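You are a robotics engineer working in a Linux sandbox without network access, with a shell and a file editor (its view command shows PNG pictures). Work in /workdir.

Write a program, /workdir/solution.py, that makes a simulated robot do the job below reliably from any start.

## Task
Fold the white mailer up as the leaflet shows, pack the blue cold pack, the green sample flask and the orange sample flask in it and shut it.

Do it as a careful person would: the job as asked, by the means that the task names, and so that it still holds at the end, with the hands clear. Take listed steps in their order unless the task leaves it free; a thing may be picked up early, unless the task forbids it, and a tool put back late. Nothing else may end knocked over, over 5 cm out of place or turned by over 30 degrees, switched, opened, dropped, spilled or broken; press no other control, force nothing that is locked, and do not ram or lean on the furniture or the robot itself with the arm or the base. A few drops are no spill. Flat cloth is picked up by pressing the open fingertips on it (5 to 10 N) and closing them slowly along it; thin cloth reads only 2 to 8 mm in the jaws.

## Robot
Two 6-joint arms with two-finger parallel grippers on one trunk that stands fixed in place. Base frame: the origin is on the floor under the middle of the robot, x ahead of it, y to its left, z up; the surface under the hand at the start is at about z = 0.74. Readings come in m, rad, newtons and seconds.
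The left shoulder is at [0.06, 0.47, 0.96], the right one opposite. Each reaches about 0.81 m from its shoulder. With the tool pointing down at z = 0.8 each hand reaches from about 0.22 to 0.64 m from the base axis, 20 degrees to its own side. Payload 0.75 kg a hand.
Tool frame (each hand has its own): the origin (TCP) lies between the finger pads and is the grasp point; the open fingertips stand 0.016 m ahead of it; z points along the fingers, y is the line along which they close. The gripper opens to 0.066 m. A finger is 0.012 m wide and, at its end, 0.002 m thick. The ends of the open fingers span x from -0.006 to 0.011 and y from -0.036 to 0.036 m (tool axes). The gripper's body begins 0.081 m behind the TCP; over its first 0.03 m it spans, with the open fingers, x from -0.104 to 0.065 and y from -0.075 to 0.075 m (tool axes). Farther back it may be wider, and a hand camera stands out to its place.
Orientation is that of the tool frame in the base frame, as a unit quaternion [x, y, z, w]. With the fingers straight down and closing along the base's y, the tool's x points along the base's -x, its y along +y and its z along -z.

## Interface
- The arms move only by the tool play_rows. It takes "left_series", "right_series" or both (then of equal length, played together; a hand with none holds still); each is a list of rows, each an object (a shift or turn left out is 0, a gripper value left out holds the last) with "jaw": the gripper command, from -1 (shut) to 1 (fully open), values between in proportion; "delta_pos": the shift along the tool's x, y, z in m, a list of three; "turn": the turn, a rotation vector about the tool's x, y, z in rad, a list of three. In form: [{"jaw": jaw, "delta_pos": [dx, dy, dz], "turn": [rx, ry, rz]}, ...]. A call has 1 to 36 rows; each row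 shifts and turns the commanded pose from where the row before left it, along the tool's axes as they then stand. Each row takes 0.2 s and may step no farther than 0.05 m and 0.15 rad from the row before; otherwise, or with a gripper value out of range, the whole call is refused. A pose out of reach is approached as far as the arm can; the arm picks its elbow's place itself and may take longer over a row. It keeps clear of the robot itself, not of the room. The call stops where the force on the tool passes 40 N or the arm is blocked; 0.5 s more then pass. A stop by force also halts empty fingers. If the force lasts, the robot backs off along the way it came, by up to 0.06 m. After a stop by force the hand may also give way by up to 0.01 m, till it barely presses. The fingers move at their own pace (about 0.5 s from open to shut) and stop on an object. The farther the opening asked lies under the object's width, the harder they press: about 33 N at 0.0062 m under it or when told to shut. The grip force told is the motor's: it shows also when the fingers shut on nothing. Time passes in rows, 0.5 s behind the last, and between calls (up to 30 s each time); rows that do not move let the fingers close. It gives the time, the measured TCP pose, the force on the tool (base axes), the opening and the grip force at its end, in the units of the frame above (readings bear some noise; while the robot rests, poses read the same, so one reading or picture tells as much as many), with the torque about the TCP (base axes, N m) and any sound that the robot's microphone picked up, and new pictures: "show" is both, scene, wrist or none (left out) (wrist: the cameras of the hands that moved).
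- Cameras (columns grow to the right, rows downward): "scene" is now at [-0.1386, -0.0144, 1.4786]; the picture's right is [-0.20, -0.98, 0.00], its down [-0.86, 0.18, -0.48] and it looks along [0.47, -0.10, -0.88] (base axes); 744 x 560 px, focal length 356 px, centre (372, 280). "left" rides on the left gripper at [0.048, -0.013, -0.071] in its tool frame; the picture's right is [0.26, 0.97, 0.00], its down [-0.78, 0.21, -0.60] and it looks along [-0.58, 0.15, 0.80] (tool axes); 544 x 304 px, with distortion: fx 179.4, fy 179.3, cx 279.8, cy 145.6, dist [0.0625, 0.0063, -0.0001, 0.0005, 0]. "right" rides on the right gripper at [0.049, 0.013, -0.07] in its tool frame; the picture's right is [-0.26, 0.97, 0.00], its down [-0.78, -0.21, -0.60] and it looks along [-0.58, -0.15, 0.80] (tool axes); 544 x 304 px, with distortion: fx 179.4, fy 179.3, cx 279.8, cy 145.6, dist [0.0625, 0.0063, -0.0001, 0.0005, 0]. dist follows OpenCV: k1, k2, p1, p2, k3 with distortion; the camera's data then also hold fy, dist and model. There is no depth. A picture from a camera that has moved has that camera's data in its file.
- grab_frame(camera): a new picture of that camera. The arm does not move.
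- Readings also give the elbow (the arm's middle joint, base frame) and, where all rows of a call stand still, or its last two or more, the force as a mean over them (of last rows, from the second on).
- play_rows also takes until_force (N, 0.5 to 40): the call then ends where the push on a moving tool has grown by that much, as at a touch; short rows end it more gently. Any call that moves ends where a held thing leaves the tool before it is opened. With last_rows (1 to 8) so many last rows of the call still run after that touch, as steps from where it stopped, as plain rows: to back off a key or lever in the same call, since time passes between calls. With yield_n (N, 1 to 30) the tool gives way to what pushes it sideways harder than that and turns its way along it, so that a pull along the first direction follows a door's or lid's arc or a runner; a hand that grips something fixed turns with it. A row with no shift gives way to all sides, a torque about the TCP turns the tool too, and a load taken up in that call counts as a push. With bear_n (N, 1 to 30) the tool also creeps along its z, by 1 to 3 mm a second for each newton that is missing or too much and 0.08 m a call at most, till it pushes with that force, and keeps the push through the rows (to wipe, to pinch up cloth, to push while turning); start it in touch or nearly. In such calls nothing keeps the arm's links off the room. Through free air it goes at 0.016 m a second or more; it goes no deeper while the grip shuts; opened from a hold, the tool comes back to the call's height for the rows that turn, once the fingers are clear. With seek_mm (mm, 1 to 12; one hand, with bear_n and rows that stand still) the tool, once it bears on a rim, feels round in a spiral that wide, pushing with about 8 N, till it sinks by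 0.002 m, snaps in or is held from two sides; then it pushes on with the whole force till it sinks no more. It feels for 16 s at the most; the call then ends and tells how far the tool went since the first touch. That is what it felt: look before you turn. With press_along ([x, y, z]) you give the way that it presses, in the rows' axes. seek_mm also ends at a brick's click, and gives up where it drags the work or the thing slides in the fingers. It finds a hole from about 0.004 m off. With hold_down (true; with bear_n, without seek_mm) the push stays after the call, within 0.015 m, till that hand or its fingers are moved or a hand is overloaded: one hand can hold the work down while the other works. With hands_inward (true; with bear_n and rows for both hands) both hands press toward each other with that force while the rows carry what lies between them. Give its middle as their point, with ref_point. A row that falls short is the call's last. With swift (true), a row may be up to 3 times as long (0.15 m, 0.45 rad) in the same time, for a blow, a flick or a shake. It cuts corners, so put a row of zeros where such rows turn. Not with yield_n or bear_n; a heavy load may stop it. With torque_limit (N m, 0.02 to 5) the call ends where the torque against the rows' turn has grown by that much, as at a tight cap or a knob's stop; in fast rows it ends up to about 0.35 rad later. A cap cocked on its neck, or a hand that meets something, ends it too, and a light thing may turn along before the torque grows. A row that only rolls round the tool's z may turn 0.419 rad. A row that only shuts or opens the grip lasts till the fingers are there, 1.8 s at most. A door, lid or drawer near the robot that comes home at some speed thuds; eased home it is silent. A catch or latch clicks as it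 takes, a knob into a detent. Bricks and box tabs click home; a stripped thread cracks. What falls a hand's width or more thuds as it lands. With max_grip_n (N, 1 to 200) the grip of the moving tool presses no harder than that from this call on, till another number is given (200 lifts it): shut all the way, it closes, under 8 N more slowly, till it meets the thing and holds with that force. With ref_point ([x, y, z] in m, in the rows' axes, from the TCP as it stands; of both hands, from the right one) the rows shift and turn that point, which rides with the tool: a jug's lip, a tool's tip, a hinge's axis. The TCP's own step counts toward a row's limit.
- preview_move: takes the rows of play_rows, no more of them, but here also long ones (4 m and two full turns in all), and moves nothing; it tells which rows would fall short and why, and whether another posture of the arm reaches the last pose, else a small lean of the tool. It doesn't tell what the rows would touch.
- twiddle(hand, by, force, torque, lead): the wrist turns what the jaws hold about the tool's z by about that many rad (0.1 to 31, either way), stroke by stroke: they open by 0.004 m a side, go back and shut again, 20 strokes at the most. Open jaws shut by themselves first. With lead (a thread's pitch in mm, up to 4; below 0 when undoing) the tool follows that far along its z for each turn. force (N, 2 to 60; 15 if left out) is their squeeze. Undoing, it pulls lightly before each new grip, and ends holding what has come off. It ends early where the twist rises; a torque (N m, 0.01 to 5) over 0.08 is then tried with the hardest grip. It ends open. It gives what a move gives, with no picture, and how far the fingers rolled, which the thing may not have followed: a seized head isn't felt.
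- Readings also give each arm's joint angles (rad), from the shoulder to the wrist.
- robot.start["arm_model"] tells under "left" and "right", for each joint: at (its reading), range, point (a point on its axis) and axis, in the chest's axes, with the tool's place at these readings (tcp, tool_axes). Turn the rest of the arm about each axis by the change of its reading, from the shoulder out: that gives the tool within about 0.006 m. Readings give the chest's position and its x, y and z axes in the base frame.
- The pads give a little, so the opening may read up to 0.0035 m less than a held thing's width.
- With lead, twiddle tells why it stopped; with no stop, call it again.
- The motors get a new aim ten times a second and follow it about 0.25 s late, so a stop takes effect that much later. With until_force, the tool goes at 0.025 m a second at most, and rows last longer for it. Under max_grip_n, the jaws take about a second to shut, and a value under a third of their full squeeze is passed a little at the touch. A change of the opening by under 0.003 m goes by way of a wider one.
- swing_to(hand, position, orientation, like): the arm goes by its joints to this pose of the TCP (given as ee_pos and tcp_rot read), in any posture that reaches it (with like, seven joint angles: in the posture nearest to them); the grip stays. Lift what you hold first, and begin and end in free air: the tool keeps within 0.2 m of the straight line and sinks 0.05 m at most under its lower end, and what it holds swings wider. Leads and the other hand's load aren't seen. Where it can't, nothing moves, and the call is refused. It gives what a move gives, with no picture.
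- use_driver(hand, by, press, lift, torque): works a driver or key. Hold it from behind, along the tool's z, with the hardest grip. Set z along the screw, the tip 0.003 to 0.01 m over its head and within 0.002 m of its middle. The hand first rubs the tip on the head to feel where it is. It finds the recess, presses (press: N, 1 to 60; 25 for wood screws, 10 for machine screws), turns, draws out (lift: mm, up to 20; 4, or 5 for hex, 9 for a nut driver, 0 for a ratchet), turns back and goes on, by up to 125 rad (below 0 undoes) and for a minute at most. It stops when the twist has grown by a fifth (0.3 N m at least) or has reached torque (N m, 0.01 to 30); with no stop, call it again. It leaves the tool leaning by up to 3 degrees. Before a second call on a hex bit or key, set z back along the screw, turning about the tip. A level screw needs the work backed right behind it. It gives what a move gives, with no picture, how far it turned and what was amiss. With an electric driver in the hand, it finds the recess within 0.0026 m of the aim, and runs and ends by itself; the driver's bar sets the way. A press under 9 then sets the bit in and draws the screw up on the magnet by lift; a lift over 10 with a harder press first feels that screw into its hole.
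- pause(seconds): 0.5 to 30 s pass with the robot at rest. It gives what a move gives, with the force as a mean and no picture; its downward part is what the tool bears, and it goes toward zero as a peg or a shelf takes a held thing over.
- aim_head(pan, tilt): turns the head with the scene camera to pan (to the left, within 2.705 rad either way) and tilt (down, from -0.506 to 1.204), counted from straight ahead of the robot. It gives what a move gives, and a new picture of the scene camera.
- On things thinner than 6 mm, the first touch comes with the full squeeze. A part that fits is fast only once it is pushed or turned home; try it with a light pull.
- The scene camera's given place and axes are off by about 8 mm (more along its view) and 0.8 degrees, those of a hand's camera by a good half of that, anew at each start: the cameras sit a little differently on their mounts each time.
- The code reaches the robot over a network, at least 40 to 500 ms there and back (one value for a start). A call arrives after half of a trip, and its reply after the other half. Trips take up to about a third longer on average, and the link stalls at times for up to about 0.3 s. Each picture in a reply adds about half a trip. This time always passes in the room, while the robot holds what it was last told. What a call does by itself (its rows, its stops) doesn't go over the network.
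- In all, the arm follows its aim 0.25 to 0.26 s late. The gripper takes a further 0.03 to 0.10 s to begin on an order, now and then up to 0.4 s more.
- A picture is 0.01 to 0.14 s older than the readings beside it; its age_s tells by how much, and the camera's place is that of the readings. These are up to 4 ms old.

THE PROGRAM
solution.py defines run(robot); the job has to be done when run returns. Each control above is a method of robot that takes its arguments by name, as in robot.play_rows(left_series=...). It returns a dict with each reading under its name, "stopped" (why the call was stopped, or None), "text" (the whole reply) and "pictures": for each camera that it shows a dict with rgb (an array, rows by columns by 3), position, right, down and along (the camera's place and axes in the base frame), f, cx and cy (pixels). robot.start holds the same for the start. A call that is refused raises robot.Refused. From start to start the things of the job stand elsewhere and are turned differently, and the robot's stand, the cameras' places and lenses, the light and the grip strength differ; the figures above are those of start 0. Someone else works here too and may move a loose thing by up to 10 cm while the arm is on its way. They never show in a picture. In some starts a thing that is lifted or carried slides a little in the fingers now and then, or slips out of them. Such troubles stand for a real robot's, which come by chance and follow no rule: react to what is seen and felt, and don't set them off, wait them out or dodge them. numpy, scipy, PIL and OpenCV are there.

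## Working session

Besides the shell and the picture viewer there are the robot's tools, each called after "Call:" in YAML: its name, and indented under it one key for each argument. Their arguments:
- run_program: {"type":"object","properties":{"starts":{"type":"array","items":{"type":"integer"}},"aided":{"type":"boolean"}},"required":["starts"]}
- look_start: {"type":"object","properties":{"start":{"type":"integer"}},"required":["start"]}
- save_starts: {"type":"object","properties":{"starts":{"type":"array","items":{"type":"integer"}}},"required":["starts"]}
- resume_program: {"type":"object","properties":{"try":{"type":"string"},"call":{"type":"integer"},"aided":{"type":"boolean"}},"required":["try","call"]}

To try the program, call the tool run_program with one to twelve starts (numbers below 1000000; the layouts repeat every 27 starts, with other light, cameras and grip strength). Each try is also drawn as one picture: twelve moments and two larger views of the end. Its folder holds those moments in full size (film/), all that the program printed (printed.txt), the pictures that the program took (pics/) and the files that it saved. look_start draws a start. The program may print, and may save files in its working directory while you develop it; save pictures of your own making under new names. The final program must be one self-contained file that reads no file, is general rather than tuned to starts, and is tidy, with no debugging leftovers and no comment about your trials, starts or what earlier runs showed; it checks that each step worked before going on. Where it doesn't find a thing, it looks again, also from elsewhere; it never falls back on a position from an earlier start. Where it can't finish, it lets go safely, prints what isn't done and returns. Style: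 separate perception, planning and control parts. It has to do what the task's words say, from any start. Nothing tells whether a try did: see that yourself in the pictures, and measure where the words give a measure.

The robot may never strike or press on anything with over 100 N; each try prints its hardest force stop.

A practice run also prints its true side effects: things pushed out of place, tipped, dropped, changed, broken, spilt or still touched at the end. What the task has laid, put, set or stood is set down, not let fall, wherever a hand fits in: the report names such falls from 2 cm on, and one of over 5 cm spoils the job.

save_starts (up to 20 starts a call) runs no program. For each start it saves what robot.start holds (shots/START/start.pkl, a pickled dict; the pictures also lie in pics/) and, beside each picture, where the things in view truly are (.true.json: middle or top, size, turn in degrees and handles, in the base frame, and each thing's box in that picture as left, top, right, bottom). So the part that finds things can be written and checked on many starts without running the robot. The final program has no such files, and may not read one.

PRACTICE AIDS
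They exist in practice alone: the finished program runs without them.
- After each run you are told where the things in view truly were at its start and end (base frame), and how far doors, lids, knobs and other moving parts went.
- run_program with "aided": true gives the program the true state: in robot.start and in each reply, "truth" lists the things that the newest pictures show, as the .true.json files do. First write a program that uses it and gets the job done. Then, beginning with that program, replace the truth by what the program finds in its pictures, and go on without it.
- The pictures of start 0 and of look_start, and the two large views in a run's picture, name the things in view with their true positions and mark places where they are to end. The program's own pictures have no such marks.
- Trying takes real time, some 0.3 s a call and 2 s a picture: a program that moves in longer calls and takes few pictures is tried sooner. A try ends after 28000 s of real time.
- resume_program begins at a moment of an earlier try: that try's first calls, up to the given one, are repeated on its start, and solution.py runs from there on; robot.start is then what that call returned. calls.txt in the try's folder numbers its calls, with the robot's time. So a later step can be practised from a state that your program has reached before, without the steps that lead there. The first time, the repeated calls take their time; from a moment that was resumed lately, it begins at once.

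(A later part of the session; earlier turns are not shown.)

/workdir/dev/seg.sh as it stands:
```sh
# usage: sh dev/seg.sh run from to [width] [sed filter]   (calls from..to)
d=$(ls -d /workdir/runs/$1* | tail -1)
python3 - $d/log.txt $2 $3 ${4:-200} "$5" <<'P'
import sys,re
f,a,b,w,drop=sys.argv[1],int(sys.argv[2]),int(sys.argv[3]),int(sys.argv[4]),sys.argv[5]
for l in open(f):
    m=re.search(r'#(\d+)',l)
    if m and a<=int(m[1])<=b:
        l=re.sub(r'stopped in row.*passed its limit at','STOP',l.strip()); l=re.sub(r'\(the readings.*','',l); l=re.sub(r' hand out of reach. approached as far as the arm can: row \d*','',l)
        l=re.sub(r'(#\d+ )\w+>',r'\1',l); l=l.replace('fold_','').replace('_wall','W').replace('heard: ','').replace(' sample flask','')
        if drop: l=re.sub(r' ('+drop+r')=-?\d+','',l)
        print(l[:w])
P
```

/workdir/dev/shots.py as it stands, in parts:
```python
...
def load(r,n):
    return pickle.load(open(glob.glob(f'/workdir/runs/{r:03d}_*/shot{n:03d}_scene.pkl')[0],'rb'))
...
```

```bash
cd /workdir; sh dev/seg.sh 100_start0 176 210 170 'RBe|lid|Rw|Lw|RFe' | sed 's/ ([0-9 .-]*)//'; sh dev/seg.sh 100_start1 152 167 170 'RBe|lid|Rw|Lw|RFe|LFe|LBe'| sed 's/ ([0-9 .-]*)//'
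```

```text
#176 leftW L2 [-5 220 34] e[2 3 -2] F[0 4 -6] w0.0 F=80 B=81 LFe=63 LBe=69 Lo=5 Lt=7 Li=33
#177 leftW L3 [-6 191 51] e[0 4 -1] F[-1 4 -4] w0.0 F=80 B=81 LFe=63 LBe=69 Lo=15 Lt=11 Li=41
#178 leftW L2 [-9 167 53] e[0 4 -1] F[-5 10 3] w0.0 F=79 B=79 LFe=72 LBe=71 Lo=36 Lt=6 Li=29
#179 leftW L2 [-6 153 57] e[7 6 2] F[-6 14 6] w0.0 F=80 B=77 LFe=77 LBe=75 Lo=47 Lt=3 Li=25
#180 leftW L3 [-5 134 71] e[8 4 4] F[-5 12 7] w0.0 F=80 B=75 LFe=83 LBe=80 Lo=64 Lt=2 Li=22
#181 leftW L4 [-8 135 88] e[-1 3 -7] F[1 1 -6] w0.0 F=81 B=75 LFe=83 LBe=80 Lo=64 Lt=2 Li=22
#182 leftW R3 [-58 -62 33] e[-7 -9 -10] F[-6 -4 4] w1.7 F=92 B=76 LFe=89 LBe=81 Lo=64 Lt=2 Li=22
L #183 t308 leftW err (2 -0 -0.6) Lo=63/64 Lt=12/2 Li=20/22 mis 0.003 | LFe=89 LBe=81
#184 slide_by_front L7 [-14 133 93] e[1 0 -2] F[7 -8 -4] w0.0 R7 [-57 -62 33] e[-2 -10 -10] F[-3 -6 4] w1.7 F=91 B=76 LFe=88 LBe=82 Lo=65 Lt=2 Li=22
L #185 t311 leftW>slide_by_front err (3 0 -0.7) mis 0.002 | LFe=88 LBe=82 Lt=2
#186 leftW L12 [69 153 100] e[-1 1 0] F[-8 6 3] w66.0 F=91 B=76 LBe=78 Lo=54 Lt=3 Li=24
#187 leftW L3 [69 112 112] e[0 3 0] F[-7 8 3] w66.1 F=91 LFe=89 LBe=85 Lo=73 Lt=4 Li=26
#188 leftW L3 [30 109 112] e[2 1 0] F[8 -7 -4] w66.0 F=92 LFe=89 LBe=89 Lo=73 Lt=5 Li=28
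#189 leftW L1 [28 110 112] e[6 3 0] F[10 -7 -4] w66.1 F=92 LFe=89 LBe=89 Lo=73 Lt=5 Li=28
#190 leftW L5 [42 153 98] e[-1 0 0] F[7 -6 -6] w66.0 F=92 B=91 LFe=88 LBe=88 Lo=53 Lt=3 Li=25
#191 leftW L3 [15 151 92] e[0 -1 0] F[6 -6 -7] w0.1 F=92 B=86 LFe=88 LBe=84 Lo=54 Lt=3 Li=24
#192 leftW L9 [1 126 86] e[-1 1 0] F[-5 9 2] w0.1 F=92 B=85 LFe=89 LBe=86 Lo=69 Lt=3 Li=24
L #193 t324 leftW err (2 0 -0.7) B=84/85 Lo=69/69 Lt=13/3 Li=20/24 mis 0.006 | LFe=89 LBe=86
#194 rollW L3 [-8 110 86] e[1 2 1] F[-5 10 2] w29.6 F=92 B=85 LBe=89 Lo=87 Lt=3 Li=25
#195 rollW L2 [-7 103 84] e[3 5 1] F[-5 14 4] w33.2 F=92 B=85 LBe=90 Lo=90 Lt=12 Li=35
#196 rollW L1 [-5 94 78] e[5 3 3] F[-4 12 5] w41.0 F=92 B=85 LBe=90 Lo=90 Lt=42 Li=39
#197 rollW L2 [-6 85 68] e[4 1 5] F[-4 11 6] w42.1 F=91 B=85 LBe=90 Lo=90 Lt=65 Li=42
#198 rollW L2 [-10 75 44] e[0 -2 3] F[-4 11 3] w50.7 F=91 B=85 LBe=89 Lo=86 Lt=71 Li=61
#199 rollW L2 [-11 77 21] e[-1 -2 1] F[-5 14 3] w45.9 F=91 B=85 LBe=89 Lo=88 Lt=77 Li=74
L #200 t332 leftW>rollW err (2 1 -1.1) B=84/85 mis 0.0 | Li=74
#201 rollW L2 [-9 86 22] e[-3 -2 -4] F[6 -19 -5] w39.9 F=91 B=85 LBe=89 Lo=89 Lt=76 Li=85
#202 rollW L2 [-8 98 30] e[-2 -1 -4] F[-4 7 -1] w50.1 F=91 B=85 LBe=89 Lo=89 Lt=73 Li=93
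#203 rollW L2 [-8 100 15] e[-2 -1 -2] F[3 -8 1] w61.8 F=91 B=85 LBe=89 Lo=89 Lt=75 Li=91
#204 rollW L4 [-8 91 15] e[-8 -4 -2] F[-5 5 1] w9.3 F=91 B=85 LBe=90 Lo=90 Lt=69 Li=111
#205 rollW L7 [-8 89 28] e[-6 -2 -11] F[5 -17 -11] w8.8 tilt 4 F=91 B=85 LBe=90 Lo=90 Lt=68 Li=112 Ro=2
#206 rollW L9 [-8 90 20] e[-4 -5 3] F[-2 -1 5] w9.3 tilt 2 F=91 B=85 LBe=90 Lo=90 Lt=67 Li=113 Ro=2
#207 rollW L7 [-8 89 27] e[-6 -2 -12] F[1 -7 -11] w8.6 tilt 4 F=91 B=85 LBe=90 Lo=90 Lt=67 Li=113 Ro=2
#208 rollW L9 [-7 90 20] e[-4 -4 3] F[-6 9 4] w9.2 tilt 2 F=91 B=85 LBe=90 Lo=90 Lt=67 Li=113
#209 rollW L5 [-4 94 101] e[-1 0 -6] F[1 -4 -4] w45.2 tilt 2 F=91 B=85 LFe=88 LBe=82 Lo=50 Lt=41 Li=68 Ro=2
L #210 t354 leftW>rollW>checkW err (4 -1 -1.0) Lo=49/50 Lt=88/41 Li=88/68 mis 0.0 | LBe=82
T #210 TROUBLE leftW>rollW>checkW: the left wall has sprung back
#152 rollW L2 [-6 101 84] e[3 5 1] F[-5 13 4] w33.6 F=91 B=84 Lo=90 Lt=12 Li=37
#153 rollW L1 [-5 94 78] e[4 4 3] F[-5 13 6] w35.3 F=91 B=84 Lo=90 Lt=39 Li=44
#154 rollW L2 [-5 84 67] e[4 1 4] F[-4 11 4] w42.7 F=91 B=84 Lo=90 Lt=64 Li=44
#155 rollW L2 [-9 74 44] e[0 -2 3] F[-5 10 3] w50.7 F=91 B=84 Lo=87 Lt=72 Li=60
#156 rollW L2 [-10 77 22] e[-1 -1 2] F[-5 12 4] w46.1 F=91 B=84 Lo=88 Lt=78 Li=72
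L #157 t264 leftW>rollW err (2 1 -0.6) B=83/84 mis 0.0 | Li=72
#158 rollW L2 [-9 87 21] e[-2 -2 -5] F[7 -17 -5] w40.1 F=91 B=84 Lo=89 Lt=75 Li=87
#159 rollW L2 [-8 97 32] e[-1 -2 -2] F[-3 5 -1] w50.5 F=91 B=84 Lo=89 Lt=72 Li=92
#160 rollW L2 [-8 99 18] e[-1 -2 1] F[0 -4 4] w62.4 F=91 B=84 Lo=89 Lt=75 Li=89
#161 rollW L4 [-8 91 15] e[-7 -4 -2] F[-5 4 0] w9.3 F=91 B=84 Lo=90 Lt=70 Li=110
#162 rollW L7 [-8 89 25] e[-6 -3 -14] F[6 -18 -14] w8.3 tilt 3 F=91 B=84 Lo=90 Lt=67 Li=113 Ro=2
#163 rollW L9 [-8 90 18] e[-5 -4 1] F[-6 6 6] w8.3 F=91 B=84 Lo=90 Lt=68 Li=112 Ro=2
#164 rollW L7 [-8 89 25] e[-6 -3 -14] F[2 -10 -14] w8.2 tilt 3 F=91 B=84 Lo=90 Lt=67 Li=113 Ro=2
#165 rollW L9 [-8 90 20] e[-4 -4 3] F[-2 1 6] w8.2 tilt 2 F=91 B=84 Lo=90 Lt=67 Li=113 Ro=2
#166 rollW L5 [-2 97 102] e[1 3 -5] F[-2 -1 -4] w45.5 tilt 2 F=91 Lo=50 Lt=41 Li=68 Ro=2
L #167 t285 leftW>rollW>checkW err (3 -2 -0.4) Lo=49/50 Lt=91/41 Li=90/68 mis 0.0 |
T #167 TROUBLE leftW>rollW>checkW: the left wall has sprung back
```

```bash
cd /workdir; for s in 5 4 9; do a=$(grep -m1 'roll_wall' runs/100_start$s/log.txt | sed 's/.*#\([0-9]*\).*/\1/'); echo start $s; sh dev/seg.sh 100_start$s $((a+1)) $((a+16)) 170 'RBe|lid|Rw|Lw|RFe|LFe|LBe'| sed 's/ ([0-9 .-]*)//;s/rollW //'; done
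```

```text
start 5
#154 L2 [-5 99 83] e[3 4 0] F[-5 14 4] w33.4 F=91 B=88 Lo=90 Lt=14 Li=43
#155 L1 [-3 90 77] e[5 1 2] F[-5 12 5] w35.3 F=91 B=88 Lo=90 Lt=40 Li=46
#156 L2 [-4 83 66] e[4 1 3] F[-4 11 4] w42.4 F=91 B=88 Lo=90 Lt=62 Li=46
#157 L2 [-6 73 42] e[2 -1 1] F[-4 11 3] w50.8 F=91 B=88 Lo=86 Lt=71 Li=60
#158 L2 [-8 75 23] e[0 -2 3] F[-5 13 3] w46.4 F=91 B=88 Lo=88 Lt=79 Li=69
L #159 t302 leftW>err (4 -0 -1.3) B=88/88 mis 0.0 | Li=69
#160 L2 [-7 87 22] e[-3 -1 -4] F[7 -18 -3] w40.1 F=91 B=88 Lo=89 Lt=76 Li=85
#161 L2 [-5 96 34] e[-1 -2 0] F[-4 9 0] w50.5 F=91 B=88 Lo=89 Lt=73 Li=89
#162 L2 [-4 97 18] e[0 -3 1] F[2 -4 3] w62.3 F=91 B=88 Lo=89 Lt=76 Li=87
#163 L4 [-4 90 14] e[-5 -5 -3] F[-5 5 1] w8.7 F=91 B=88 Lo=90 Lt=69 Li=111
#164 L7 [-4 89 24] e[-5 -2 -15] F[7 -19 -14] w8.4 tilt 3 F=91 B=88 Lo=90 Lt=67 Li=113 Ro=2
#165 L9 [-4 89 19] e[-2 -4 2] F[-1 0 5] w8.3 tilt 2 F=91 B=88 Lo=90 Lt=67 Li=113 Ro=2
#166 L7 [-4 89 25] e[-4 -2 -14] F[5 -16 -14] w8.4 tilt 3 F=91 B=88 Lo=90 Lt=66 Li=114 Ro=2
#167 L9 [-4 90 19] e[-3 -3 2] F[-4 5 4] w8.3 tilt 2 F=91 B=88 Lo=90 Lt=67 Li=113 Ro=2
#168 L5 [0 93 100] e[0 0 -7] F[0 -1 -4] w45.6 F=91 Lo=51 Lt=42 Li=68 Ro=2
L #169 t326 leftW>rollW>checkW err (4 -4 -1.1) Lo=49/51 Lt=92/42 Li=90/68 mis 0.0 |
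T #169 TROUBLE leftW>rollW>checkW: the left wall has sprung back
start 4
#152 L2 [-8 100 84] e[4 6 1] F[-6 15 3] w33.0 F=91 B=91 Lo=90 Lt=14 Li=41
#153 L1 [-4 91 79] e[6 3 4] F[-4 12 5] w35.9 F=90 B=91 Lo=90 Lt=37 Li=44
#154 L2 [-5 82 67] e[5 1 4] F[-3 10 5] w41.8 F=90 B=91 Lo=90 Lt=62 Li=47
#155 L2 [-9 72 43] e[1 -1 2] F[-5 10 3] w50.3 F=90 B=91 Lo=87 Lt=82 Li=48
#156 L2 [-9 74 22] e[1 -2 2] F[-6 14 3] w48.8 F=90 B=91 Lo=89 Lt=97 Li=50
L #157 t315 leftW>err (1 -2 0.0) B=90/91 mis 0.0 | Lt=97 Li=51
#158 L2 [-9 85 22] e[-2 0 -4] F[-1 -1 -4] w40.3 F=90 B=91 Lo=89 Lt=98 Li=63
#159 L2 [-6 92 35] e[0 -3 1] F[-5 13 2] w50.6 F=90 B=91 Lo=89 Lt=97 Li=60
#160 L2 [-6 95 19] e[0 -2 2] F[0 -2 4] w62.6 F=90 B=91 Lo=89 Lt=98 Li=62
#161 L4 [-5 82 17] e[-7 -8 0] F[-1 -3 3] w30.8 F=90 B=91 Lo=89 Lt=96 Li=67
#162 L7 [-5 84 30] e[-6 -3 -9] F[1 -7 -10] w19.6 tilt 3 F=90 B=91 Lo=89 Lt=77 Li=94 Ro=2
#163 L9 [-4 87 23] e[-2 -5 6] F[-2 -1 7] w15.8 F=90 B=91 Lo=90 Lt=72 Li=102
#164 L7 [-4 89 30] e[-2 -1 -9] F[0 -4 -10] w9.1 tilt 3 F=90 B=91 Lo=90 Lt=70 Li=110 Ro=2
#165 L9 [-4 90 22] e[0 -3 5] F[-1 -2 7] w9.2 F=90 B=91 Lo=90 Lt=78 Li=102
#166 L5 [-3 95 102] e[0 2 -5] F[0 -1 -5] w45.6 F=90 B=91 Lo=90 Lt=79 Li=100
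L #167 t342 leftW>rollW>checkW err (1 -3 -0.0) Lo=86/90 Lt=89/79 Li=90/100 mis 0.0 |
start 9
#155 L2 [-8 101 84] e[2 5 1] F[-6 15 4] w33.4 F=91 B=85 Lo=90 Lt=12 Li=39
#156 L1 [-6 92 78] e[5 3 3] F[-3 10 5] w35.3 F=90 B=85 Lo=90 Lt=36 Li=46
#157 L2 [-7 84 66] e[4 1 3] F[-5 11 4] w42.6 F=90 B=85 Lo=90 Lt=62 Li=47
#158 L2 [-10 74 43] e[1 -1 2] F[-5 12 3] w50.5 F=90 B=85 Lo=87 Lt=83 Li=48
#159 L2 [-10 76 23] e[1 -1 3] F[-7 15 4] w45.8 F=90 B=85 Lo=89 Lt=95 Li=54
L #160 t262 leftW>err (1 -1 -0.4) B=84/85 mis 0.0 | Lt=95 Li=54
#161 L2 [-10 87 21] e[-2 0 -5] F[2 -11 -4] w40.0 F=90 B=85 Lo=89 Lt=96 Li=66
#162 L2 [-9 96 32] e[-1 -2 -2] F[-6 10 -2] w50.3 F=90 B=85 Lo=89 Lt=96 Li=67
#163 L2 [-8 96 20] e[0 -4 3] F[0 -4 4] w62.3 F=90 B=86 Lo=89 Lt=96 Li=64
#164 L4 [-7 84 17] e[-7 -9 0] F[1 -8 1] w35.7 F=90 B=86 Lo=89 Lt=95 Li=68
#165 L7 [-6 85 32] e[-6 -5 -7] F[5 -18 -9] w19.3 tilt 2 F=90 B=86 Lo=89 Lt=79 Li=90 Ro=2
#166 L9 [-5 87 26] e[-3 -6 9] F[-3 2 9] w16.4 F=90 B=86 Lo=90 Lt=74 Li=99
#167 L7 [-6 89 30] e[-5 -3 -9] F[1 -7 -10] w9.1 F=90 B=86 Lo=90 Lt=70 Li=110
#168 L9 [-6 89 24] e[-2 -5 7] F[-3 2 8] w9.7 F=90 B=86 Lo=90 Lt=80 Li=100 !! click, click
#169 L5 [-3 97 101] e[1 3 -6] F[0 0 -5] w44.4 F=90 B=86 Lo=90 Lt=80 Li=99
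L #170 t284 leftW>rollW>checkW err (0 -1 0.2) Lo=90/90 Lt=89/80 Li=90/99 mis 0.0 |
```

```bash
cd /workdir; sh dev/seg.sh 100_start2 58 68 200; sh dev/seg.sh 100_start2 322 350 230; grep -n -i -E 'slip|left the tool|thud' runs/100_start2/*.txt | cut -c1-300 | head
```

```text
#58 feel_table L3 [2 229 19] e[2 1 -2] F[5 -8 -6] w66.0
#59 feel_table L1 [-1 227 22] e[-1 -1 1] F[6 -7 -6] w66.0
#60 feel_table L2 [-1 227 16] e[-1 -1 1] F[0 -1 7] w65.9
#61 take_handle L2 [-3 217 16] e[-3 0 0] F[-5 12 7] w66.0
#62 take_handle L2 [-2 219 27] e[-2 3 -4] F[2 0 -7] w66.0
#63 take_handle L2 [4 218 31] e[4 8 -5] F[-1 8 5] w66.0
#64 pinch L4 [7 221 29] e[7 11 -7] F[-1 4 0] w33.5  !! STOP 40 N 
T #64 TROUBLE back>take_handle>pinch: a hand met something: STOP 40 N 
#65 let_go L5 [7 264 70] e[0 0 0] F[4 -6 -6] w58.3
#66 let_go R4 [26 -27 61] e[-1 0 -2] F[0 0 -5] w66.0
#67 travel L11 [34 416 219] e[-2 2 -1] F[-1 2 -5] w66.1
#68 travel R12 [55 -235 209] e[-1 2 -1] F[2 1 -4] w66.0
#322 drag L3 [143 298 20] e[1 -1 2] F[0 1 7] w28.0
#323 drag L10 [35 257 73] e[-2 -1 -5] F[-1 2 -5] w28.0
#324 travel L8 [-26 476 223] e[0 -1 3] F[8 -8 1] w65.5
I #325 green ['scene'] (391 -17 260.0) true (389 -14 -98.1) 0
#326 travel R21 [46 228 77] e[3 -4 -1] F[-7 -10 1] w65.3
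I #327 green ['right'] (390 -12 261.9) true (389 -14 -98.1) 0
#328 pick_up R3 [49 263 26] e[2 -3 -2] F[-8 -13 1] w65.3
#329 pick_up R1 [46 265 26] e[-1 -1 -2] F[-1 -2 -2] w65.3
#330 pick_up R2 [47 267 5] e[0 1 0] F[2 1 3] w65.3
#331 pinch R2 [46 266 2] e[-1 0 -3] F[-2 -6 3] w44.1
L #332 t553 pack>set_in (339 -277 -1.0) err (2 0 -0.9) mis 0.025 |
#333 travel R20 [-42 29 216] e[-40 60 112] F[-4 -5 0] w4.4  !! stopped in row 14 (right hand): the held thing left the tool; the commanded pose is now the measured one
#334 travel L2 [-28 478 223] e[0 1 3] F[1 -2 0] w65.5
#335 travel R8 [-3 -28 104] e[-1 3 0] F[-1 0 4] w0.0
#336 travel R1 [-2 -30 103] e[0 1 -1] F[6 4 -2] w0.0
T #336 TROUBLE pack>set_in>check_grip: the right hand has no proper hold of the green
#337 let_go L5 [-29 479 281] e[0 1 -2] F[0 0 -6] w65.5
#338 let_go R5 [-2 -30 163] e[0 0 0] F[-1 0 -5] w25.3
#339 travel L3 [-30 476 219] e[-2 -1 -1] F[2 -1 4] w65.5
#340 travel R26 [22 -171 208] e[-2 1 -2] F[-6 0 -2] w65.7
L #341 t573  (341 -278 -0.6) err (3 -0 -0.5) lid=-4/-4 mis 0.001 | Ri=94
L #342 t573 pack>bring_box (341 -278 -0.6) err (3 -0 -0.5) mis 0.0 | Ri=94
#343 travel R27 [-4 19 126] e[1 -1 1] F[0 0 4] w65.7
I #345 green ['scene'] (209 -21 146.1) true (219 -39 21.9) 0
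#346 travel R27 [-151 254 76] e[12 -11 -2] F[-2 -10 1] w65.7  !! right (row 26: the arm would meet the robot's body; short by 0.01 m and 0.105 rad)
#347 travel R1 [-151 254 76] e[12 -11 -2] F[-2 -10 1] w65.7  !! right (row 1: the arm would meet the robot's body; short by 0.018 m and 0.105 rad)
I #348 green ['right'] - true (219 -39 21.9) 0
#349 travel R18 [59 -163 208] e[38 9 -2] F[0 1 3] w65.7
I #350 green ['scene'] - true (219 -39 21.9) 0
runs/100_start2/log.txt:334: #333 set_in>travel R20 [-42 29 216] e[-40 60 112] F[-4 -5 0] w4.4  !! stopped in row 14 (right hand): the held thing left the tool; the commanded pose is now the measured one
```

```bash
cd /workdir; ls runs/100_start2 | grep -v -E 'shot|ck|key'; ls runs/100_start2/film; grep -E '^ *33[1-4]' runs/100_start2/calls.txt | cut -c1-250; python3 - <<'E'
import pickle,cv2,numpy as np,glob
ims=[]
for n in (327,345,348,350):
    f=glob.glob(f'/workdir/runs/100_start2/shot{n}_*')[0]; d=pickle.load(open(f,'rb')); im=d['pic']['rgb'][...,::-1]
    if d['cam']=='scene': im=im[200:504,100:644]
    ims.append(im)
cv2.imwrite('/workdir/tmp/v.png',np.vstack([np.hstack(ims[:2]),np.hstack(ims[2:])]))
E
```

```text
calls.txt
film
film.png
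log.txt
pics
printed.txt
solution.py
00_0s.png
01_286s.png
02_324s.png
03_354s.png
04_361s.png
05_404s.png
06_478s.png
07_524s.png
08_575s.png
09_622s.png
10_664s.png
11_706s.png
331 553.1 s play_rows
332 553.2 s grab_frame
333 558.4 s play_rows
334 559.4 s play_rows
```

View /workdir/tmp/v.png

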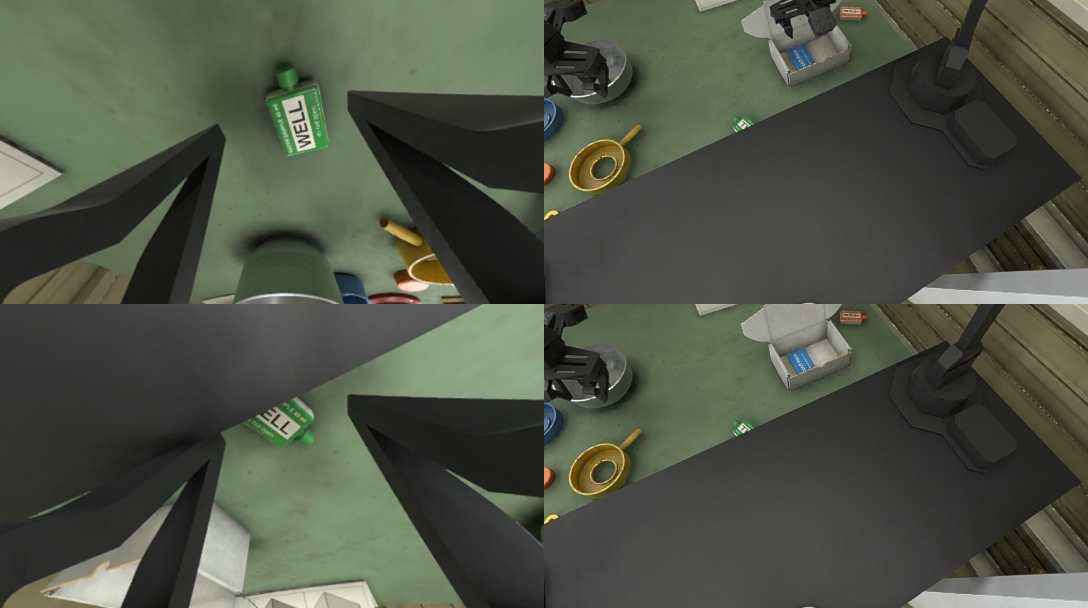

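```bash
cd /workdir; for s in 8 2 9 7; do a=$(grep -m1 'fold_right_wall>roll_wall' runs/100_start$s/log.txt | sed 's/.*#\([0-9]*\).*/\1/'); echo start $s; sh dev/seg.sh 100_start$s $((a+6)) $((a+26)) 110 'RBe|lid|Rw|Lw|RFe|LFe|LBe|F|Li|Lt'| sed 's/rollW //;s/rightW>rollW.*err ([^)]*)//' | grep -v -E 'travel|let_go|R2 .* w(39|40|50|49)' ; done
```

```text
start 8
L #216 t350 rightW>(348 -55 2.9) err (3 0 -1.3) B=87/87 mis 0.0 | Ri=59
#219 R2 [-10 -101 16] e[0 0 -1] F[0 3 4] w62.1
#220 R4 [-16 -94 14] e[-6 7 -3] F[0 7 4] w23.0
#221 R7 [-15 -100 33] e[-5 1 -6] F[-2 1 -7] w10.7
#222 R9 [-12 -98 16] e[-2 3 -1] F[0 3 4] w10.8
#223 R7 [-14 -101 32] e[-4 0 -7] F[1 6 -8] w8.5
#224 R9 [-11 -98 16] e[-1 3 -1] F[-1 4 4] w8.9
#225 R5 [-11 -105 102] e[-1 -4 -5] F[-2 0 -5] w45.3
L #226 t372  Ro=92/90 Rt=90/75 Ri=90/104 mis 0.0 |
#227 R3 [-5 -91 84] e[0 -2 -2] F[1 2 4] w0.0
#228 R1 [-5 -90 83] e[0 -1 -3] F[7 8 -2] w0.0
#229 R1 [-7 -89 86] e[-2 0 0] F[1 -1 -5] w0.0
#230 R1 [-5 -87 87] e[0 2 1] F[-1 0 -5] w0.0
#231 R2 [-3 -88 79] e[2 1 2] F[0 2 4] w0.0
#232 R1 [-3 -88 78] e[2 1 1] F[3 3 14] w0.0  !! click, click
#233 R1 [-3 -88 78] e[2 1 1] F[2 4 21] w0.0
#234 R3 [-4 -89 107] e[1 0 0] F[-1 0 -5] w0.0
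L #235 t381  Ro=93/90 Rt=91/80 Ri=90/99 mis 0.0 |
start 2
#260 R2 [-6 -83 64] e[4 -1 1] F[-4 -7 5] w41.6
#262 R2 [-8 -77 17] e[2 0 -3] F[-5 -6 3] w46.2
L #263 t428 rightW>(347 -57 4.0) err (2 -1 0.3) B=86/86 mis 0.0 | Rt=94 Ri=60
#266 R2 [-9 -99 16] e[1 2 -1] F[1 2 6] w62.6
#267 R4 [-13 -94 15] e[-3 7 -2] F[-2 4 3] w35.9
#268 R7 [-15 -96 33] e[-5 5 -6] F[0 4 -7] w16.8
#269 R9 [-14 -95 16] e[-4 6 -1] F[-5 1 8] w16.7
#270 R7 [-14 -99 31] e[-4 2 -8] F[0 6 -8] w8.6
#271 R9 [-12 -97 16] e[-2 4 -1] F[-1 4 6] w9.0
#272 R5 [-11 -103 100] e[-1 -2 -7] F[0 1 -4] w45.2
L #273 t449  Ro=89/90 Rt=89/75 Ri=90/104 mis 0.0 |
#274 R3 [-5 -90 83] e[0 -1 -3] F[0 1 4] w0.1
#275 R1 [-6 -88 84] e[-1 1 -2] F[6 8 -4] w0.1
#276 R1 [-5 -90 85] e[0 -1 -1] F[-1 0 -5] w0.1
#277 R2 [-4 -87 79] e[1 2 2] F[0 1 5] w0.1
#278 R1 [-4 -87 78] e[1 2 1] F[-3 -2 14] w0.1  !! click, click
#279 R1 [-4 -87 78] e[1 2 1] F[1 2 21] w0.1
#280 R3 [-6 -89 107] e[-1 0 0] F[0 0 -6] w0.1
start 9
#219 R2 [-7 -85 63] e[3 -3 0] F[-4 -7 7] w42.0
#221 R2 [-10 -78 17] e[0 -1 -3] F[-5 -5 4] w46.2
L #222 t355 rightW>(349 -54 2.3) err (3 1 -0.6) B=85/85 mis 0.0 | Rt=94 Ri=58
#225 R2 [-11 -102 15] e[-1 -1 -2] F[0 2 5] w61.8
#226 R4 [-16 -94 14] e[-6 7 -3] F[-5 4 2] w26.0
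#227 R7 [-13 -100 33] e[-3 1 -6] F[0 3 -7] w14.8
#228 R9 [-11 -98 16] e[-1 3 -1] F[-1 4 5] w14.7
#229 R7 [-13 -102 32] e[-3 -1 -7] F[0 4 -8] w9.0
#230 R9 [-11 -100 16] e[-1 1 -1] F[0 3 5] w9.4
#231 R5 [-10 -105 100] e[0 -4 -7] F[0 1 -5] w45.5
L #232 t376  Ro=87/90 Rt=90/76 Ri=91/103 mis 0.0 |
#233 R3 [-5 -91 83] e[0 -2 -3] F[-1 1 3] w0.5
#234 R1 [-6 -90 83] e[-1 -1 -3] F[7 8 -3] w0.5
#235 R1 [-6 -88 86] e[-1 1 0] F[0 1 -6] w0.5
#236 R2 [-5 -89 79] e[0 0 2] F[0 1 3] w0.5
#237 R1 [-5 -89 76] e[0 0 -1] F[2 4 12] w0.5  !! click, click
#238 R1 [-5 -89 75] e[0 0 -2] F[4 5 19] w0.5
#239 R1 [-5 -89 75] e[0 0 -2] F[3 6 22] w0.5
start 7
#262 R2 [-9 -87 63] e[1 -5 0] F[-5 -8 6] w42.0
#264 R2 [-10 -79 18] e[0 -2 -2] F[-5 -7 4] w46.4
L #265 t424 rightW>(347 -56 3.5) err (2 2 0.1) B=86/86 mis 0.0 | Ri=57
#268 R2 [-11 -102 15] e[-1 -1 -2] F[1 2 5] w62.1
#269 R4 [-16 -95 14] e[-6 6 -3] F[0 5 4] w24.1
#270 R7 [-15 -100 33] e[-5 1 -6] F[-1 3 -7] w13.6
#271 R9 [-11 -100 17] e[-1 1 0] F[-1 0 10] w8.6
#272 R7 [-14 -102 32] e[-4 -1 -7] F[0 4 -10] w8.5
#273 R9 [-11 -99 17] e[-1 2 0] F[2 3 8] w8.6
#274 R5 [-12 -106 102] e[-2 -5 -5] F[0 0 -4] w45.6
L #275 t445  Ro=88/nan Rt=89/77 Ri=90/102 mis 0.0 |
#276 R3 [-6 -90 83] e[-1 -1 -3] F[0 2 2] w0.1
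#277 R1 [-5 -90 83] e[0 -1 -3] F[4 7 -4] w0.1
#278 R1 [-6 -90 86] e[-1 -1 0] F[0 -1 -5] w0.1
#279 R2 [-4 -89 79] e[1 0 2] F[1 0 4] w0.1
#280 R1 [-6 -90 75] e[-1 -1 -2] F[2 0 10] w0.1  !! click, click
#281 R1 [-6 -90 74] e[-1 -1 -3] F[4 3 20] w0.1
#282 R1 [-6 -90 74] e[-1 -1 -3] F[1 -2 22] w0.1
```

```bash
cd /workdir; sh dev/seg.sh 100_start5 170 181 170 'RBe|lid|Rw|Lw|RFe|LBe|Lt|Li|Lo';  sh dev/seg.sh 100_start5 203 221 170 'RBe|lid|Rw|Lw|RFe|LBe|Lt|Li|Lo'; for s in 0 1 2 4 5 7 8 9; do grep -h '^I' runs/100_start$s/log.txt | awk '{print $3,$(NF-3),$(NF-2)}' | awk '$0!=p[$1]{printf "%s; ",$0} {p[$1]=$0}' | tr -d '('; echo; done
```

```text
#170 let_go L5 [-5 95 153] e[0 2 -7] F[0 -1 -6] w65.6
#171 let_go R4 [-60 -82 92] e[-2 -4 -4] F[4 4 -3] w27.2
#172 travel L22 [27 317 220] e[1 1 0] F[8 -8 1] w65.6
#173 travel R14 [34 -341 203] e[-6 -5 -7] F[-7 -1 -2] w66.0
L #174 t340  (326 -110 8.2) err (1 -0 -0.9) F=54/nan B=84/nan/49/42/68 LFe=90/nan/82 mis 0.001 |
#175 travel R14 [-82 -79 95] e[-2 -2 -5] F[2 1 4] w66.0 (324 -110 9.3) F=53 B=85 LFe=82
#176 take_front R7 [-82 -60 39] e[-1 -4 -4] F[-5 -5 3] w66.0 (324 -110 9.3) F=53 B=85 LFe=82
#177 take_front R3 [-88 -59 40] e[-2 -4 -3] F[-7 -5 4] w30.1 (348 -102 13.3) F=53 B=84 LFe=82
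#178 pinch R2 [-70 -57 52] e[16 1 9] F[5 0 14] w4.7 (354 -105 8.2) F=78 B=83 LFe=82
#179 settle_front R2 [-70 -57 52] e[16 1 9] F[3 1 19] w4.4 (354 -105 8.2) F=78 B=83 LFe=82
L #180 t352 leftW>take_front>settle_front (355 -106 7.3) err (1 -1 -0.9) F=87/78 B=82/83/67 mis 0.0 | LFe=82
#181 travel L14 [-6 183 54] e[1 -1 2] F[1 -2 3] w0.1 (354 -105 8.0) F=79 B=83 LFe=82
#203 rollW L2 [-7 77 80] e[6 -2 39] F[3 -9 4] w55.4 (294 -129 -0.5) F=86 B=92 !! STOP 43 N 
T #203 TROUBLE leftW>rollW: a hand met something: STOP 43 N 
#204 let_go L5 [-5 85 136] e[1 1 -3] F[4 -7 -3] w66.0
#205 let_go R5 [-64 -79 109] e[-1 2 0] F[4 4 -4] w27.1
#206 travel L23 [34 326 217] e[2 3 -3] F[6 -6 1] w66.0
#207 travel R14 [58 -324 204] e[-2 3 -6] F[-8 0 -2] w66.0
L #208 t410  (314 -126 3.9) err (0 -1 -0.4) F=55/nan B=87/nan/49/42/66 LFe=90/nan/nan mis 0.0 |
#209 travel R13 [-80 -79 97] e[0 0 -3] F[2 0 4] w66.0 (314 -125 4.1) F=53 B=88 LFe=82
#210 take_front R7 [-82 -61 43] e[0 -2 0] F[-4 -5 4] w66.0 (314 -125 4.1) F=53 B=88 LFe=82
#211 take_front R3 [-88 -58 43] e[-2 -2 0] F[-5 -4 3] w30.1 (338 -119 8.3) F=53 B=86 LFe=82
#212 pinch R2 [-81 -56 51] e[12 3 8] F[0 -3 13] w8.3 (349 -122 4.1) F=68 B=85 LFe=82
T #212 TROUBLE leftW>take_front>pinch>check_grip: the right hand has no proper hold of the front wall
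#213 let_go L5 [32 334 273] e[2 4 -4] F[-1 0 -5] w66.0
#214 let_go R4 [-44 -78 107] e[1 -2 -1] F[1 1 -6] w33.0
#215 travel L3 [29 327 217] e[1 3 -3] F[1 -1 3] w66.0
#216 travel R13 [21 -328 209] e[-2 -1 -1] F[1 0 -5] w65.8
L #217 t429  (351 -123 4.6) err (0 -1 -0.6) F=55/nan B=82/nan/48/42/66 LFe=90/nan/nan mis 0.001 |
#218 travel R13 [-80 -79 99] e[0 -1 -1] F[1 1 4] w65.8 (350 -123 5.5) F=53 B=83 LFe=82
#219 take_front R6 [-82 -59 43] e[0 -2 0] F[-4 -5 4] w65.8 (350 -123 5.5) F=53 B=83 LFe=82
#220 take_front R3 [-88 -57 42] e[-1 -1 -1] F[-6 -3 4] w29.8 (375 -117 9.1) F=54 B=82 LFe=82
#221 pinch R2 [-75 -56 53] e[17 3 10] F[2 -1 12] w6.1 (385 -119 4.4) F=73 B=81 LFe=82
T #221 TROUBLE leftW>take_front>pinch>check_grip: the right hand has no proper hold of the front wall
blue 336 100; blue 412 114; green 436 21; green 516 52; orange 483 -435; orange 471 -456; 
blue 327 103; blue 410 116; green 577 1; orange 468 -399; orange 474 -458; 
blue 356 87; blue 414 113; green 486 21; orange 426 -477; blue 385 -13; green 389 -14; green 219 -39; 
blue 406 102; blue 415 112; green 523 29; orange 434 -423; orange 468 -459; blue 382 -17; green 382 -17; 
blue 397 67; blue 411 113; green 587 7; orange 436 -400; orange 472 -458; 
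blue 335 111; blue 412 117; green 525 -70; green 526 45; orange 515 -450; orange 472 -463; blue 381 -18; green 381 -17; 
blue 396 81; blue 411 113; green 528 55; orange 601 -400; orange 473 -459; blue 382 -16; green 379 -15; 
blue 388 84; blue 417 114; green 513 43; orange 438 -453; orange 466 -462; blue 384 -16; green 382 -19; 
```

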